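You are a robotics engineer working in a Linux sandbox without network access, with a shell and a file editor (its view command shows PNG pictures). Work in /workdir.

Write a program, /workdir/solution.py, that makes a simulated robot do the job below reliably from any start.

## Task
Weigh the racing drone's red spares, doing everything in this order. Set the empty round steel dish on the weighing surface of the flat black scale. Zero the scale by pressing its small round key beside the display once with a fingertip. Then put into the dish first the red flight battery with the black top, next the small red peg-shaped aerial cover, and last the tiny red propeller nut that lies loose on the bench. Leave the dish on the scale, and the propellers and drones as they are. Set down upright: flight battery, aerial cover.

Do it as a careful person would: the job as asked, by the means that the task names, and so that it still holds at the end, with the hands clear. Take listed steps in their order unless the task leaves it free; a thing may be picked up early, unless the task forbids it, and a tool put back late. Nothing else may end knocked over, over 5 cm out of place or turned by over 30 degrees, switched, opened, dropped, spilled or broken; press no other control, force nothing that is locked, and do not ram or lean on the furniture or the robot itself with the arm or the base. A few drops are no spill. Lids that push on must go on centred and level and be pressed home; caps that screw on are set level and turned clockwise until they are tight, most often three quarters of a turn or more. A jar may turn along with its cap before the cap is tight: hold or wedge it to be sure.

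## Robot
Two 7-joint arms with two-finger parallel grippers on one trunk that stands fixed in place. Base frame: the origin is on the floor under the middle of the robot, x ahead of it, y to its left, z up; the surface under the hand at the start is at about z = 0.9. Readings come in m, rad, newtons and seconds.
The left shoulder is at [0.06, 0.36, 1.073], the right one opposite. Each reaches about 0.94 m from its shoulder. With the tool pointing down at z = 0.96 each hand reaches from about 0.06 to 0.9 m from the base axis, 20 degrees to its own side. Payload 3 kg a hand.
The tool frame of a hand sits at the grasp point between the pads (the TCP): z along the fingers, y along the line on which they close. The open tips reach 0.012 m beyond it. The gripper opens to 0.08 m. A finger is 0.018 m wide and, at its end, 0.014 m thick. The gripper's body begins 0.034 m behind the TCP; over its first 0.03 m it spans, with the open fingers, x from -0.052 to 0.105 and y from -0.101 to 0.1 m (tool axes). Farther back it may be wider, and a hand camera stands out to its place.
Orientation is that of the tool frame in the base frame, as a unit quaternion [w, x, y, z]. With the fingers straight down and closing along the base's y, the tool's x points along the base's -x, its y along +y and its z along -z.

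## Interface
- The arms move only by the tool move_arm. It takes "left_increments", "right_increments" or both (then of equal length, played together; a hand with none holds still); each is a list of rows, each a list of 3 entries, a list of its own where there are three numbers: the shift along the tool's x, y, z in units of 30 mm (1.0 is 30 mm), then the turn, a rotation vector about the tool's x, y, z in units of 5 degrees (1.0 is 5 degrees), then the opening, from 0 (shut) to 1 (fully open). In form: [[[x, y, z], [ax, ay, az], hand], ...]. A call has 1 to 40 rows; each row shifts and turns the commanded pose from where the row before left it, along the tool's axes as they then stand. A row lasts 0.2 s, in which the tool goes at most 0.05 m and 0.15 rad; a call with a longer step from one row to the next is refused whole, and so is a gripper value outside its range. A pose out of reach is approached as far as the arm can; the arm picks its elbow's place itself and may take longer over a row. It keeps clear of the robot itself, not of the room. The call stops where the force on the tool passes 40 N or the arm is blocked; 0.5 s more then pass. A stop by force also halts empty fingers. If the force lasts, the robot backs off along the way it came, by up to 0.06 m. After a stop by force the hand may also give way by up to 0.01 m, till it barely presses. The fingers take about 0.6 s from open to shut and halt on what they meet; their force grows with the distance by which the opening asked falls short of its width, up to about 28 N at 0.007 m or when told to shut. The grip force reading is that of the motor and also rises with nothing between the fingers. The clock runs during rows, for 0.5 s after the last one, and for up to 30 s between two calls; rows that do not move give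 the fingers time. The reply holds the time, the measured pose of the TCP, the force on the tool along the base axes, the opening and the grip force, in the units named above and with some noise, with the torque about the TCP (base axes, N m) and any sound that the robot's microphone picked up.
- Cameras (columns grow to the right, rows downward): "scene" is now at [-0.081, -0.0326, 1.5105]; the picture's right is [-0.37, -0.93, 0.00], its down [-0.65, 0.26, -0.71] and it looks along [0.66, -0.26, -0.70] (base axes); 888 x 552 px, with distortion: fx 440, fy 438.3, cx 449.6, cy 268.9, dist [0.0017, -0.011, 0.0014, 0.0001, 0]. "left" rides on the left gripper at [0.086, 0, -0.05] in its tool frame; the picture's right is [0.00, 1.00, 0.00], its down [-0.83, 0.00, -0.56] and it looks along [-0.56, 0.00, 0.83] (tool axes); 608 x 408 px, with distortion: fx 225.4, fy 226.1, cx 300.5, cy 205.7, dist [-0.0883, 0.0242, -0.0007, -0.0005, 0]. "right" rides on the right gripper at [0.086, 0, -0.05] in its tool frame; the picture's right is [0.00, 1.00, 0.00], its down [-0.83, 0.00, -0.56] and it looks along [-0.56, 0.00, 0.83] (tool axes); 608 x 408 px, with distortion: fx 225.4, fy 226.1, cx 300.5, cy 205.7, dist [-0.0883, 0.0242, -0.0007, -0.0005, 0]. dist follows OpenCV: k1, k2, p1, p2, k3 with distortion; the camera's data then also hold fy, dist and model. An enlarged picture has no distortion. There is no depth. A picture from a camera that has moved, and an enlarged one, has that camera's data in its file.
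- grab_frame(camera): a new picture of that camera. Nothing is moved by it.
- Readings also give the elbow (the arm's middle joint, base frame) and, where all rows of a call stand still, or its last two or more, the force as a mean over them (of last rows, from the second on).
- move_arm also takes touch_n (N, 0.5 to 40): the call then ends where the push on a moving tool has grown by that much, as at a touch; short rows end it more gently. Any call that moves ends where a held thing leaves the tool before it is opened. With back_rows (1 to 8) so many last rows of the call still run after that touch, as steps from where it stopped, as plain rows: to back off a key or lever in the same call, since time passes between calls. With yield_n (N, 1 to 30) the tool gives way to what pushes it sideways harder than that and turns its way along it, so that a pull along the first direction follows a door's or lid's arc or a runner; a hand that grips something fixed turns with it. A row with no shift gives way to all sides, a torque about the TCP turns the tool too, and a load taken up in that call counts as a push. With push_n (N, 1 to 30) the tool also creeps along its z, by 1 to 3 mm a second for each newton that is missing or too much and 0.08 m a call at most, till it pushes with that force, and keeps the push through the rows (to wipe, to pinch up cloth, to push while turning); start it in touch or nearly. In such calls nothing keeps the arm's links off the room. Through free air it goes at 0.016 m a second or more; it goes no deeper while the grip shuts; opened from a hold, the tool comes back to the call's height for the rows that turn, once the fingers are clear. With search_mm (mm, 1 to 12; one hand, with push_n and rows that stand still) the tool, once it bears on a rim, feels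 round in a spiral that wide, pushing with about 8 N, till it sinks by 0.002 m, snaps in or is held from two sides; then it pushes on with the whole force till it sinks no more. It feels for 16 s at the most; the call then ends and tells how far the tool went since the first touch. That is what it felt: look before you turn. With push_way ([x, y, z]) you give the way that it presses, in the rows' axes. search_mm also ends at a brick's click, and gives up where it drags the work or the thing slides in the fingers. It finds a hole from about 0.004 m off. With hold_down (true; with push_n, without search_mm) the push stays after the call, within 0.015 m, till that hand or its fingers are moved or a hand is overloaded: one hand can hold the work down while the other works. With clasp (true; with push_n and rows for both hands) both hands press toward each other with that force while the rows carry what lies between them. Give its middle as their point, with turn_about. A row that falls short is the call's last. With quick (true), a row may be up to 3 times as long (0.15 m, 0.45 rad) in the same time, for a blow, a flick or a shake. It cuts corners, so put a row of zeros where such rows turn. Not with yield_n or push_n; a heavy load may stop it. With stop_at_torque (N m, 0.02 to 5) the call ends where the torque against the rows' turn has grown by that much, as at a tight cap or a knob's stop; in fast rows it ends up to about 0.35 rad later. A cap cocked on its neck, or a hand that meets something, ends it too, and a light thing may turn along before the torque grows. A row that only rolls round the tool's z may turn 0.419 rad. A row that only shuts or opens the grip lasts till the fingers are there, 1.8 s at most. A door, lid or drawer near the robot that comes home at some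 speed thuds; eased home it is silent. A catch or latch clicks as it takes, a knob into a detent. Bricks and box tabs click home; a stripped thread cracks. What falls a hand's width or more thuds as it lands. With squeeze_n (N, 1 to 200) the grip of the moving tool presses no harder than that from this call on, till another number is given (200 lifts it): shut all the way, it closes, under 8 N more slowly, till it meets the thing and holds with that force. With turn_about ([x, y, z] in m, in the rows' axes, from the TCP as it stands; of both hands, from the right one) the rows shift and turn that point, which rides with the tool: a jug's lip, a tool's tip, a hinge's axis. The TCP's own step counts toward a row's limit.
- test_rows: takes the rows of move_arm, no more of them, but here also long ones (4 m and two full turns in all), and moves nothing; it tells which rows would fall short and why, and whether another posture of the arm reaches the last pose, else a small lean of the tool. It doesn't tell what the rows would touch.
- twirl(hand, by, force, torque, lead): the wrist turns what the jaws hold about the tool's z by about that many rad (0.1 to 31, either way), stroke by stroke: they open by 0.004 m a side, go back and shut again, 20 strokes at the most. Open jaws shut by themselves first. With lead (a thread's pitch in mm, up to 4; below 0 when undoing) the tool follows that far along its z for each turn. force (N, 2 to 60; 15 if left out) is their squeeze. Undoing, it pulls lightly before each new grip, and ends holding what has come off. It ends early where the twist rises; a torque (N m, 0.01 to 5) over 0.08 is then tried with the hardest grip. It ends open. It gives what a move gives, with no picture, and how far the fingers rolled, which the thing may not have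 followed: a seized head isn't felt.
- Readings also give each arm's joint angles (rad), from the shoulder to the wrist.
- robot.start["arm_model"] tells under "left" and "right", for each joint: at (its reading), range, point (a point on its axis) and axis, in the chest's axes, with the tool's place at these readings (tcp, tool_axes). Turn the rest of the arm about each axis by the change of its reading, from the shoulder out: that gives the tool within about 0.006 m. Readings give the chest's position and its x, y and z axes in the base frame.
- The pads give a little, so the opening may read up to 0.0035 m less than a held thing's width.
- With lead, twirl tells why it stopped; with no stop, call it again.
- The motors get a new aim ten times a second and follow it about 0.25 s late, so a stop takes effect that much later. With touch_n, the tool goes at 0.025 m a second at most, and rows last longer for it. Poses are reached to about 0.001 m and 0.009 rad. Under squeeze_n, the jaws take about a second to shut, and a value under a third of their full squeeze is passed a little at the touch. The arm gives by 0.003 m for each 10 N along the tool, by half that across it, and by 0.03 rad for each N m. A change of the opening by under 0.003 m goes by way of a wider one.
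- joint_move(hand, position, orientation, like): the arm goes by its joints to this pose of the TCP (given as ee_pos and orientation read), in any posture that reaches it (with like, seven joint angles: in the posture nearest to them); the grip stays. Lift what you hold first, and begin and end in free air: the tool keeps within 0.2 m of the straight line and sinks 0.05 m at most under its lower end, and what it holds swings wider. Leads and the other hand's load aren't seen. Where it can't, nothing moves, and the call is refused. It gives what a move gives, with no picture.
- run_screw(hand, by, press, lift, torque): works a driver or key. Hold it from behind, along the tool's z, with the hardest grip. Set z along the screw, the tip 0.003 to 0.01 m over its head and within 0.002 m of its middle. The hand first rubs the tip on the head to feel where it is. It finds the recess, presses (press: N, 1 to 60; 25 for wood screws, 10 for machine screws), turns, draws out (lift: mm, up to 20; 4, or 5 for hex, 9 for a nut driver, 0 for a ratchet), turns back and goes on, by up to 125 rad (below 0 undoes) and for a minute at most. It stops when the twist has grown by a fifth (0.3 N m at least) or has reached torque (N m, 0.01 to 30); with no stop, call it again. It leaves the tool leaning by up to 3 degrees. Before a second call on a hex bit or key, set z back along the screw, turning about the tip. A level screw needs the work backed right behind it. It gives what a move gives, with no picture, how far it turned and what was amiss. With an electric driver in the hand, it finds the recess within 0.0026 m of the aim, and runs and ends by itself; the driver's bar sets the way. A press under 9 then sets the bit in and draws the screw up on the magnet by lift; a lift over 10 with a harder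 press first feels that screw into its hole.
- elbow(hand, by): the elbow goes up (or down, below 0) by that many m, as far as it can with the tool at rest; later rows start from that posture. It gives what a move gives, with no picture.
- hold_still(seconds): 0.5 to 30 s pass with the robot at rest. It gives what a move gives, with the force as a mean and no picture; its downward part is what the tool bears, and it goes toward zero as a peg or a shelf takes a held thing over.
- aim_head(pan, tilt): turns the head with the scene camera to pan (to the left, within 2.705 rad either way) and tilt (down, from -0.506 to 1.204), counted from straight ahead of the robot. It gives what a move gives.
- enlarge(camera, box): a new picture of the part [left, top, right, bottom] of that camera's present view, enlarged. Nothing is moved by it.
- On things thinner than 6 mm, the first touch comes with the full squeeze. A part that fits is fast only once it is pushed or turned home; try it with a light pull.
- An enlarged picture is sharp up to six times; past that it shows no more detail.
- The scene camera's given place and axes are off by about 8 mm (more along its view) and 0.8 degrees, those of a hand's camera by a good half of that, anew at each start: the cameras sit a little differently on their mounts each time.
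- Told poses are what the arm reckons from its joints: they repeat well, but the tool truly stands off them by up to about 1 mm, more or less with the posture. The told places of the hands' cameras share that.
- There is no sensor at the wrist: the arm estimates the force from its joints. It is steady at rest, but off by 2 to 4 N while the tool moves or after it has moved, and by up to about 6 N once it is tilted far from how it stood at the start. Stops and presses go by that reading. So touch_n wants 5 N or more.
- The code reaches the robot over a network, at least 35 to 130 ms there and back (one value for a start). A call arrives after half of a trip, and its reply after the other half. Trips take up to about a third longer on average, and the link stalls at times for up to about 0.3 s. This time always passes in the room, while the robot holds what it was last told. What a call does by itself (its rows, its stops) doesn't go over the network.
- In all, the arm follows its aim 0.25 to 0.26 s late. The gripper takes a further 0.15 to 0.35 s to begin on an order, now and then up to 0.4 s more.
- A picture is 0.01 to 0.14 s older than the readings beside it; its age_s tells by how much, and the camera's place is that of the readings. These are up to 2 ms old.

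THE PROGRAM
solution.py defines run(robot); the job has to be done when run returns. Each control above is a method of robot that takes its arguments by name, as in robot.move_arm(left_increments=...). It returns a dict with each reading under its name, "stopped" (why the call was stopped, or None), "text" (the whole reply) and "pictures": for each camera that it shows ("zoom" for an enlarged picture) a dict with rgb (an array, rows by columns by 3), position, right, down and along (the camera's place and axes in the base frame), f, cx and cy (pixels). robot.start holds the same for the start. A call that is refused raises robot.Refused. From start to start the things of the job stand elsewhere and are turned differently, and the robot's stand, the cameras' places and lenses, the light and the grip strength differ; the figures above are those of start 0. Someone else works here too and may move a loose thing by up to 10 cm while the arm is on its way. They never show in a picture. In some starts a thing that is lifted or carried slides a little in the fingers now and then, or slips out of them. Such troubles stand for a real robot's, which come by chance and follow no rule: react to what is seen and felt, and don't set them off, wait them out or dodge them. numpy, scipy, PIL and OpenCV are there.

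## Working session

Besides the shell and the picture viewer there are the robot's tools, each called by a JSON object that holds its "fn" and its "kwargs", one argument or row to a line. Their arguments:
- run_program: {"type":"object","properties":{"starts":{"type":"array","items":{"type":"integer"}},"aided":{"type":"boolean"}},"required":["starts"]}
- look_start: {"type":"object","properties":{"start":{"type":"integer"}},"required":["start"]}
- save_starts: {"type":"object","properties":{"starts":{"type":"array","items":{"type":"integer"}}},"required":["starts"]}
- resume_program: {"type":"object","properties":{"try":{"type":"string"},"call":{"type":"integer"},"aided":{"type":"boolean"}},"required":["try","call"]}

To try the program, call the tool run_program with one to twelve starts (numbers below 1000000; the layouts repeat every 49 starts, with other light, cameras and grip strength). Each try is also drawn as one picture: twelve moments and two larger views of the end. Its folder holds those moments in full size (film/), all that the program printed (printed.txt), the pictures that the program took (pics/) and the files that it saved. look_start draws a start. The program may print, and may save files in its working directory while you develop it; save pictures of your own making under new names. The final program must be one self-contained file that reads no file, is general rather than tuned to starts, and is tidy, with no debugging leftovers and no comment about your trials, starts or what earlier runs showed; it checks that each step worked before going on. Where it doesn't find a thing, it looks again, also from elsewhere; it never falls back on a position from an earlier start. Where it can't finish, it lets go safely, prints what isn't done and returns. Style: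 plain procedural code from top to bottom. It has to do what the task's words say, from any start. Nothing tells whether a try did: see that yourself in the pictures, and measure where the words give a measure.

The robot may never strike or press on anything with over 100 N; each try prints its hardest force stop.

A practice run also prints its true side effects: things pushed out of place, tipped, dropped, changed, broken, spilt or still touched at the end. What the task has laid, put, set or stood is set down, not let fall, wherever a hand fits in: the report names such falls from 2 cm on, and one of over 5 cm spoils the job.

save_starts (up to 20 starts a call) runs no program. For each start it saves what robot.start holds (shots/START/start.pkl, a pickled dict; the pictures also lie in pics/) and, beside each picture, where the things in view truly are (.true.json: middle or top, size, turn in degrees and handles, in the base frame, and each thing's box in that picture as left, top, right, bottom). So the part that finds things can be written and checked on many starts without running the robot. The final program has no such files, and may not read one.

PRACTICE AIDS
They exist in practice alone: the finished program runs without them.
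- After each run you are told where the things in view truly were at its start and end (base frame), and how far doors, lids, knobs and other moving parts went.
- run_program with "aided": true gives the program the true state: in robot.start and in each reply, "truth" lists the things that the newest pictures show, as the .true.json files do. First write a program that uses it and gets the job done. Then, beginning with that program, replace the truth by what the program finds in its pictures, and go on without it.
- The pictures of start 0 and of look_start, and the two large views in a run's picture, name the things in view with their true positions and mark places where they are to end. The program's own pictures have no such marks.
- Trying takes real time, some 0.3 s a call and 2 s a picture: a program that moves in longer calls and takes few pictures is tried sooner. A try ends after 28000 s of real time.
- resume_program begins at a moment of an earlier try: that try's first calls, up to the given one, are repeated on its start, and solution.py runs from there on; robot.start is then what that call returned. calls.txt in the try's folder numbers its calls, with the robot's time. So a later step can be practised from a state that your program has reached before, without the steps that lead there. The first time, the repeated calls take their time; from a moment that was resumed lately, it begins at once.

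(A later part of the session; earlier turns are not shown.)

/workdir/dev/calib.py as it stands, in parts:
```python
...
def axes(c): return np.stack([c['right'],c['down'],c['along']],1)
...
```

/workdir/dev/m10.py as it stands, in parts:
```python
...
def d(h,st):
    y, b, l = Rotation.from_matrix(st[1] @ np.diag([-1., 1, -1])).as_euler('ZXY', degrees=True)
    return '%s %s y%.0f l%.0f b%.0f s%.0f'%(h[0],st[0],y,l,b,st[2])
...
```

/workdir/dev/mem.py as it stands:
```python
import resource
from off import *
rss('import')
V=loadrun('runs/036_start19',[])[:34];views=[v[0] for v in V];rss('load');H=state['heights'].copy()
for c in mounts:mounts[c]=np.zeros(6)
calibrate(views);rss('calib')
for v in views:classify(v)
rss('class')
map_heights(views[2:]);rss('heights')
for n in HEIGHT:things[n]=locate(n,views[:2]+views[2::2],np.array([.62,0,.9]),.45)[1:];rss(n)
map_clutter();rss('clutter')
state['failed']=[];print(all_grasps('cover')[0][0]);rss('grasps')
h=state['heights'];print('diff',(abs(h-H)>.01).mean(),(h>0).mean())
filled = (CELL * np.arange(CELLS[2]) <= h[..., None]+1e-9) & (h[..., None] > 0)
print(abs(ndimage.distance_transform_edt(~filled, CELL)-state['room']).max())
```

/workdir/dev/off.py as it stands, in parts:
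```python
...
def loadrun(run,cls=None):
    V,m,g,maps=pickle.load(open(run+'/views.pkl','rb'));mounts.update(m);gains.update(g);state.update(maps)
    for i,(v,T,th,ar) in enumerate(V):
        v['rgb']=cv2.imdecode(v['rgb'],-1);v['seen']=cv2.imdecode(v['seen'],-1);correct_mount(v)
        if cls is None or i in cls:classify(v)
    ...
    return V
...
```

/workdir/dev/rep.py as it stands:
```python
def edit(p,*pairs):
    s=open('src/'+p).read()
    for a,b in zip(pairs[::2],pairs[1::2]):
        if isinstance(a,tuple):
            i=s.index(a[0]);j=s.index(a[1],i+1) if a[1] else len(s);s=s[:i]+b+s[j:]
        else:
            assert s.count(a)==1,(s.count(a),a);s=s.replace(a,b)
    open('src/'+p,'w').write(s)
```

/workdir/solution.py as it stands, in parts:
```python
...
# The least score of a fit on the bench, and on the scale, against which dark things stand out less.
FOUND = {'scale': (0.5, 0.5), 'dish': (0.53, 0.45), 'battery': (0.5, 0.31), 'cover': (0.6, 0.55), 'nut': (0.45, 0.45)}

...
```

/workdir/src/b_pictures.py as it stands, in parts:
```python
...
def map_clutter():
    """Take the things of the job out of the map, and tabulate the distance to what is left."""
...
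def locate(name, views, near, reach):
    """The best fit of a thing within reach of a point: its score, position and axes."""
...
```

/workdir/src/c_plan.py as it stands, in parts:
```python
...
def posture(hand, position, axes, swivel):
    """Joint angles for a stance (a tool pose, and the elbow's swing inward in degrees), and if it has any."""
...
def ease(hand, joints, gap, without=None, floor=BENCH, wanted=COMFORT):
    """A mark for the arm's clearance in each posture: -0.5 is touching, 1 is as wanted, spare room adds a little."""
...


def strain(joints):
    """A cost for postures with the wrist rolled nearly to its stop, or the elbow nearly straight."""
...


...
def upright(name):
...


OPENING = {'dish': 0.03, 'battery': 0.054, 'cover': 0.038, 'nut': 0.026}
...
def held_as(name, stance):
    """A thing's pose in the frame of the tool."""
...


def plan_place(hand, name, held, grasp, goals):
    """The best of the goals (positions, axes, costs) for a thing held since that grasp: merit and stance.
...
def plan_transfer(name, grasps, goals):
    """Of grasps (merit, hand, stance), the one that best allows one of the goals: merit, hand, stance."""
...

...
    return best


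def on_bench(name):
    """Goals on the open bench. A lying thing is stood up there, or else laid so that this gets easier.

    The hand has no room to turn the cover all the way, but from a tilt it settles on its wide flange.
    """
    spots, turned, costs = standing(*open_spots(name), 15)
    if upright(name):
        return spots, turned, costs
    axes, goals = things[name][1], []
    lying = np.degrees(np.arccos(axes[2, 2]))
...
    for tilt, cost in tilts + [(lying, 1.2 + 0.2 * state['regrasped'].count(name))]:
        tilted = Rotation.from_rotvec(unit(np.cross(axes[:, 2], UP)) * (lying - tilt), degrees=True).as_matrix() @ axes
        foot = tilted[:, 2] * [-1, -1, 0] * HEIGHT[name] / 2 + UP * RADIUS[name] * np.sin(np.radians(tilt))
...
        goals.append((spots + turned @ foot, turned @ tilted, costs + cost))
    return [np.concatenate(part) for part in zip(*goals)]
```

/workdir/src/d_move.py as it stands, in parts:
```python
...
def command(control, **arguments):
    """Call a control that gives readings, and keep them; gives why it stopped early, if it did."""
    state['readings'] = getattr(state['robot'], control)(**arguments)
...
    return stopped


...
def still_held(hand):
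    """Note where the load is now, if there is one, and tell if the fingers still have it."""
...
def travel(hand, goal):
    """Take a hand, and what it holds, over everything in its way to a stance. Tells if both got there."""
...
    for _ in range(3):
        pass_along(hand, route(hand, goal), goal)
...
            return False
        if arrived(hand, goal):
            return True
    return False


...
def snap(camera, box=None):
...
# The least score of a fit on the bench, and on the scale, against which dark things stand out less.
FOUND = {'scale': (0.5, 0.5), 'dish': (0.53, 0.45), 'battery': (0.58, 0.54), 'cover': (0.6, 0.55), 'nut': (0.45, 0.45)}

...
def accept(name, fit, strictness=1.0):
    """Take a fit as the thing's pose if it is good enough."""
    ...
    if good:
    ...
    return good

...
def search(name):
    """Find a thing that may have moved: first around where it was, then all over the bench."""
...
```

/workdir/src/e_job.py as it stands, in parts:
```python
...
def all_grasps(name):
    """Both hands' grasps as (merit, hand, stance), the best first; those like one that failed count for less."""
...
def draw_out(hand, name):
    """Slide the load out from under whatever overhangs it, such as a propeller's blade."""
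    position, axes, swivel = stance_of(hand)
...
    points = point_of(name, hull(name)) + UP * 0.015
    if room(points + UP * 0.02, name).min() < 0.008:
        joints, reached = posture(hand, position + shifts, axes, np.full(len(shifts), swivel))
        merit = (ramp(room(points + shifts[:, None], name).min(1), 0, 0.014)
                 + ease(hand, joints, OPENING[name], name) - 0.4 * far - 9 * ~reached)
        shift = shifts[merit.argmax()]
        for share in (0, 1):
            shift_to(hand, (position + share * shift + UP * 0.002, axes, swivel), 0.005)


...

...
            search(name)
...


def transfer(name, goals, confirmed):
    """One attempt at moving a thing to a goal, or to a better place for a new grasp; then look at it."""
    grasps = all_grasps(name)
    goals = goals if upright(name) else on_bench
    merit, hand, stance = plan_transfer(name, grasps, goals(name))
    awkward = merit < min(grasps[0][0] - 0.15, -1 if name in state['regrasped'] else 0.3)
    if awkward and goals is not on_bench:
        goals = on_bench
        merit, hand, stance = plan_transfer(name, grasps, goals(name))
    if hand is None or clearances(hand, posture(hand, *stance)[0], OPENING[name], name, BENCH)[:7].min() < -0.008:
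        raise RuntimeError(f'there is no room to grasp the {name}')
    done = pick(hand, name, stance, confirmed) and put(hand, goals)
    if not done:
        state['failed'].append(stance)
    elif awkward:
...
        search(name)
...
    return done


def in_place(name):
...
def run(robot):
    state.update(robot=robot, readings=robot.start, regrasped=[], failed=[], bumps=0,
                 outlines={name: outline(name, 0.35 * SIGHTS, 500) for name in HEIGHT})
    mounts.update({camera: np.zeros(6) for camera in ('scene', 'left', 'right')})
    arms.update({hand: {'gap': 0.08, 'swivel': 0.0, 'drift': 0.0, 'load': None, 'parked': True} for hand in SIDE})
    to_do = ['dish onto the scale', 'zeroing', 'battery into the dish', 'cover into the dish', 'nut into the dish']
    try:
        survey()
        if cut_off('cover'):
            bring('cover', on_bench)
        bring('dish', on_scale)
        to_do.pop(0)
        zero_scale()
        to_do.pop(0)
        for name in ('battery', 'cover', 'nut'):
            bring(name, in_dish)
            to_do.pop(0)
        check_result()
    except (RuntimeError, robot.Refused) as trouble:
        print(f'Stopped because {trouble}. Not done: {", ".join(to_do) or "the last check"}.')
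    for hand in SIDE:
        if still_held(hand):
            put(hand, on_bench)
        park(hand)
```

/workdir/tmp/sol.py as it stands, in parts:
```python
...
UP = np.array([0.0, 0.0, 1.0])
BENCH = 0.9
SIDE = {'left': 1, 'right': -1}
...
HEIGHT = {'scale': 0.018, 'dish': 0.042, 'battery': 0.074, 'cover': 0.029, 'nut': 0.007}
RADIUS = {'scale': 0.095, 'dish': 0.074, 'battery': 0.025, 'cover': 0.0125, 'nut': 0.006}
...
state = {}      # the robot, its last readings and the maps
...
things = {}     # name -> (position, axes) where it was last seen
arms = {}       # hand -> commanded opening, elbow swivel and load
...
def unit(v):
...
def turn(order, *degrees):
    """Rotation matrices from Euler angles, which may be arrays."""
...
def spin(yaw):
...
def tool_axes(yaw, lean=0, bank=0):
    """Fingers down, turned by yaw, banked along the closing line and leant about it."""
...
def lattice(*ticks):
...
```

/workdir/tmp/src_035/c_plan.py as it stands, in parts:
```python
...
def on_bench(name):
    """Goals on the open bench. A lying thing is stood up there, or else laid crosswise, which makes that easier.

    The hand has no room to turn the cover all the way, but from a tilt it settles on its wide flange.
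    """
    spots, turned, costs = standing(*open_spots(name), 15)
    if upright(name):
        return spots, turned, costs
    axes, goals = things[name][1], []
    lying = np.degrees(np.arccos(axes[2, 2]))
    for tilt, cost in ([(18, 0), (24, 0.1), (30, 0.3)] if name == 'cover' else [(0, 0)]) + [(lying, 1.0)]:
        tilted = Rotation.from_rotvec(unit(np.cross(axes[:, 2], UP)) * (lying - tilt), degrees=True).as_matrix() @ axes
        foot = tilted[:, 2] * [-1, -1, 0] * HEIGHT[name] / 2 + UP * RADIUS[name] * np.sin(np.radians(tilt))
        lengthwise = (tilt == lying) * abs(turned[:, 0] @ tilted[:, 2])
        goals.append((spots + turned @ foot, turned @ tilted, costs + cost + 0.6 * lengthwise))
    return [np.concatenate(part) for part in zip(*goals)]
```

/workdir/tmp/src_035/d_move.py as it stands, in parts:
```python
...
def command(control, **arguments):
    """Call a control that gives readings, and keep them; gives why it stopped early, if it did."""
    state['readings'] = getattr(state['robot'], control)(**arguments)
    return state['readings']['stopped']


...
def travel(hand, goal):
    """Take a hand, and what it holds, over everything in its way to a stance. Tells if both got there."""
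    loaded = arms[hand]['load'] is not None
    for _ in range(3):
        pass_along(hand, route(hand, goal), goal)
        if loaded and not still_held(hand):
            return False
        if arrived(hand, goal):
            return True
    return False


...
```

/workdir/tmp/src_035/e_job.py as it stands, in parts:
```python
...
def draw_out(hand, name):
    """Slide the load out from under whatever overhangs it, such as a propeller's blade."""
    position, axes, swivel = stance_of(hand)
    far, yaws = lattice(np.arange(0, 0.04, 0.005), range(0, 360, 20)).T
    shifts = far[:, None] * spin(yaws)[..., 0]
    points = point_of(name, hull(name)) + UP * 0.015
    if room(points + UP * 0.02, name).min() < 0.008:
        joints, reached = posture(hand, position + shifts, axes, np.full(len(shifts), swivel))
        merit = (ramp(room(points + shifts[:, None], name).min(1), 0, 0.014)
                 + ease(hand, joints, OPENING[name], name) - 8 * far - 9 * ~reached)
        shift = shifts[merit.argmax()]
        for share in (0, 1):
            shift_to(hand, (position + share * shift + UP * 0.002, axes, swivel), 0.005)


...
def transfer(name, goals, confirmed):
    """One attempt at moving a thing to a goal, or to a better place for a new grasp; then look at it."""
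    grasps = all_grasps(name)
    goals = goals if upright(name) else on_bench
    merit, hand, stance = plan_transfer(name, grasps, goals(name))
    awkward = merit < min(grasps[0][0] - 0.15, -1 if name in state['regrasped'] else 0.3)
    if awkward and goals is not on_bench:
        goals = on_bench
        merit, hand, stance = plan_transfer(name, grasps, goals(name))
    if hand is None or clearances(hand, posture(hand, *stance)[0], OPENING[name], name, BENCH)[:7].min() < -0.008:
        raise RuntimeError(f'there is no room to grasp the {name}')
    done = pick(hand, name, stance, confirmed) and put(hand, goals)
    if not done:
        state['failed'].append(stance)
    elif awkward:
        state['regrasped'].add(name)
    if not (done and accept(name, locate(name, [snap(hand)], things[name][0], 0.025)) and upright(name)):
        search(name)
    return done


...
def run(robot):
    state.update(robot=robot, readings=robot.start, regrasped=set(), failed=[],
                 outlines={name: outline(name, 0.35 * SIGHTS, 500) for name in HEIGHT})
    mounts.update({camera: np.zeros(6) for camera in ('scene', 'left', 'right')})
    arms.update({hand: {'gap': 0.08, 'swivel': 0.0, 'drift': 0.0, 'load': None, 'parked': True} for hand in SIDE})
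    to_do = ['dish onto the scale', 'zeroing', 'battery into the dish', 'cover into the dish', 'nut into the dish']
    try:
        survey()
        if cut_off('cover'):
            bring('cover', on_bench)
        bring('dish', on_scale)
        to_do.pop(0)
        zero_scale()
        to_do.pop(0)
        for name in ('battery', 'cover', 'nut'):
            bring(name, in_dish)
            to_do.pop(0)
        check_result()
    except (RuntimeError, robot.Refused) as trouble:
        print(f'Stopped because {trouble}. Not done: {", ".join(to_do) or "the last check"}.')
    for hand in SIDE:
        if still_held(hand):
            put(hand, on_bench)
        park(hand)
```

```bash
cd /workdir; cat > tmp/e.py <<'E'
import sys;sys.path.insert(0,'dev')
from rep import edit
edit('d_move.py',"'battery': (0.5, 0.31)","'battery': (0.58, 0.54)",
"""    return state['readings']['stopped']
""","""    stopped = state['readings']['stopped'] or ''
    if 'left the tool' in stopped:
        state['readings'] = state['robot'].hold_still(seconds=1.0)      # till the empty fingers have shut
    state['bumps'] += 'passed its limit' in stopped
    return stopped
""",
"""    loaded = arms[hand]['load'] is not None
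""","""    loaded, bumps = arms[hand]['load'] is not None, state['bumps']
""",
"        if loaded and not still_held(hand):\n","        if (loaded and not still_held(hand)) or state['bumps'] > bumps:\n")
edit('c_plan.py',
"def on_bench(name):",'''def room_to_raise(name, spots, axes):
    """How easily a hand could lean in from the top end of a thing that lies so, as it must to stand it up."""
    yaws, best = np.degrees(np.arctan2(axes[:, 1, 2], axes[:, 0, 2])), -1
    for hand, (about, lean) in itertools.product(SIDE, ((0, 50), (180, -22))):
        joints, reached = posture(hand, spots + UP * 0.016, tool_axes(yaws + about, lean), 0 * yaws)
        best = np.maximum(best, ease(hand, joints, OPENING[name], name) - strain(joints) - 9 * ~reached)
    return best


def on_bench(name):''',
"or else laid crosswise, which makes that easier.","or else laid so that this gets easier.",
("    for tilt, cost in ([(18, 0)","    return [np.conc"),
"""    tilts = [(18, 0), (24, 0.1), (30, 0.3)] if name == 'cover' else [(0, 0)]
    for tilt, cost in tilts + [(lying, 1.2 + 0.2 * state['set aside'].count(name))]:
        tilted = Rotation.from_rotvec(unit(np.cross(axes[:, 2], UP)) * (lying - tilt), degrees=True).as_matrix() @ axes
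        foot = tilted[:, 2] * [-1, -1, 0] * HEIGHT[name] / 2 + UP * RADIUS[name] * np.sin(np.radians(tilt))
        if tilt == lying:
            cost = cost - 0.5 * room_to_raise(name, spots, turned @ tilted)
        goals.append((spots + turned @ foot, turned @ tilted, costs + cost))
""")
edit('e_job.py',
"    far, yaws = lattice(np.arange(0, 0.04, 0.005), range(0, 360, 20)).T\n    shifts = far[:, None] * spin(yaws)[..., 0]\n",
"    far, yaws = lattice(np.linspace(0, 1, 12), range(0, 360, 20)).T\n    shifts = (0.025 + 1.4 * RADIUS[name]) * far[:, None] * spin(yaws)[..., 0]\n",
"- 8 * far - 9","- 0.4 * far - 9",
"-1 if name in state['regrasped'] else 0.3","-1 if name in state['regrasped'] else 0.3",
"""        state['regrasped'].add(name)
""","""        state['regrasped'].append(name)
    if state['bumps']:
        look_at_scale()
""",
"def transfer(name, goals, confirmed):",'''def look_at_scale():
    """Find the scale and what is on it anew, after the hand has met something where it expected nothing."""
    for name in things:
        if name == 'scale' or things[name][0][2] > BENCH + 0.01:
            search(name)
    state['bumps'] = 0


def transfer(name, goals, confirmed):''',
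"regrasped=set(), failed=[],","regrasped=[], failed=[], bumps=0,")
edit('c_plan.py',"state['set aside']","state['regrasped']")
edit('e_job.py',
"""    if state['bumps']:
        look_at_scale()
    if not (done and accept(name, locate(name, [snap(hand)], things[name][0], 0.025)) and upright(name)):
        search(name)
""","""    if not (done and accept(name, locate(name, [snap(hand)], things[name][0], 0.018)) and upright(name)):
        search(name)
    if state['bumps']:
        look_at_scale()
""")
E
python tmp/e.py; sed -i "s/state\['failed'\]=\[\]/state.update(failed=[],regrasped=[],bumps=0)/" dev/m10.py; cat > tmp/t.py <<'E'
import sys;sys.path.insert(0,'dev');a=sys.argv[1:];sys.argv=sys.argv[:1]
from m10 import *
for r,i,n,p in (('036_start15',85,'cover',(.405,-.08)),('036_start19',50,'cover',(.45,-.13)),('036_start19',44,'battery',(.48,-.15))):
  V=loadrun('runs/'+r,[]);things.update(V[i][2]);map_clutter();print(r,n)
  for yaw in range(-98,262,60):
    R=turn('ZY',yaw,100 if n=='cover' else 90);things[n]=(np.r_[p,.91 if n=='cover' else .919]-R[:,2]*HEIGHT[n]/2,R);state['regrasped']=[];out=[]
    for k in range(4):
        G=all_grasps(n);m,h,st=plan_transfer(n,G,on_bench(n));held=held_as(n,st);m2,s2=plan_place(h,n,held,st,on_bench(n))
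        things[n]=(s2[0]+s2[1]@held[0],s2[1]@held[1]);state['regrasped'].append(n)
        out.append('%.2f %s>%s'%(m,' '.join(d(h,st).split()[-4:-2]),d(h,s2)[:-6]))
        if things[n][1][2,2]>.5:break
    print(yaw,' | '.join(out))
E
python tmp/t.py
```

```text
036_start15 cover
-98 0.15 y82 l25>r [ 0.4   -0.077  0.915] y-38 l25 | 0.47 y142 l46>r [ 0.691 -0.085  0.922] y82 l-30
-38 0.13 y142 l6>r [ 0.741 -0.253  0.914] y97 l6 | 0.61 y97 l-25>r [ 0.727 -0.291  0.924] y97 l51 
22 0.15 y-31 l15>r [ 0.404 -0.08   0.915] y89 l15 | 0.55 y-38 l-19>l [ 0.4   -0.08   0.925] y172 l51
82 0.44 y-98 l-15>l [ 0.401 -0.08   0.925] y172 l55
142 0.53 y142 l46>r [ 0.691 -0.084  0.924] y82 l-30
202 0.26 y109 l11>r [ 0.404 -0.08   0.914] y79 l11 | 0.73 y-8 l-25>l [ 0.69  -0.076  0.924] y112 l51
036_start19 cover
-98 0.83 y82 l-25>r [ 0.448 -0.162  0.924] y157 l51
-38 0.75 y142 l-25>r [ 0.448 -0.162  0.924] y157 l51 
22 0.71 y22 l45>l [ 0.449 -0.162  0.925] y-38 l-25
82 0.47 y-98 l-15>l [ 0.509 -0.176  0.925] y-173 l55
142 0.87 y-38 l-25>l [ 0.455 -0.161  0.924] y37 l51
202 0.71 y-158 l45>l [ 0.452 -0.16   0.925] y-83 l-25 
036_start19 battery
-98 0.84 y82 l-25>r [ 0.476 -0.152  0.949] y172 l65 
-38 0.82 y142 l-25>r [ 0.476 -0.152  0.949] y172 l65
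22 0.68 y-158 l-28>r [ 0.476 -0.152  0.953] y157 l62
82 0.77 y-98 l-15>l [ 0.476 -0.152  0.949] y172 l75 
142 0.78 y-38 l-26>l [ 0.476 -0.152  0.949] y37 l64
202 0.88 y22 l-16>r [ 0.476 -0.152  0.949] y-173 l74
```

```bash
cd /workdir; cat > tmp/e.py <<'E'
import sys;sys.path.insert(0,'dev')
from rep import edit
edit('e_job.py',"    elif awkward:\n","    elif goals is on_bench:\n")
E
python tmp/e.py; ./build.sh dev; python dev/mem.py | head -1; cp -r src tmp/src_037
```

```text
1534 solution.py
import 90 91 MB 1; load 215 195 MB 3; calib 280 245 MB 17; class 311 311 MB 17; heights 396 309 MB 24; scale 329 329 MB 31; dish 332 332 MB 33; battery 332 332 MB 39; cover 332 332 MB 41; nut 337 337 MB 44; clutter 362 360 MB 44; 0.6323446694458592
```

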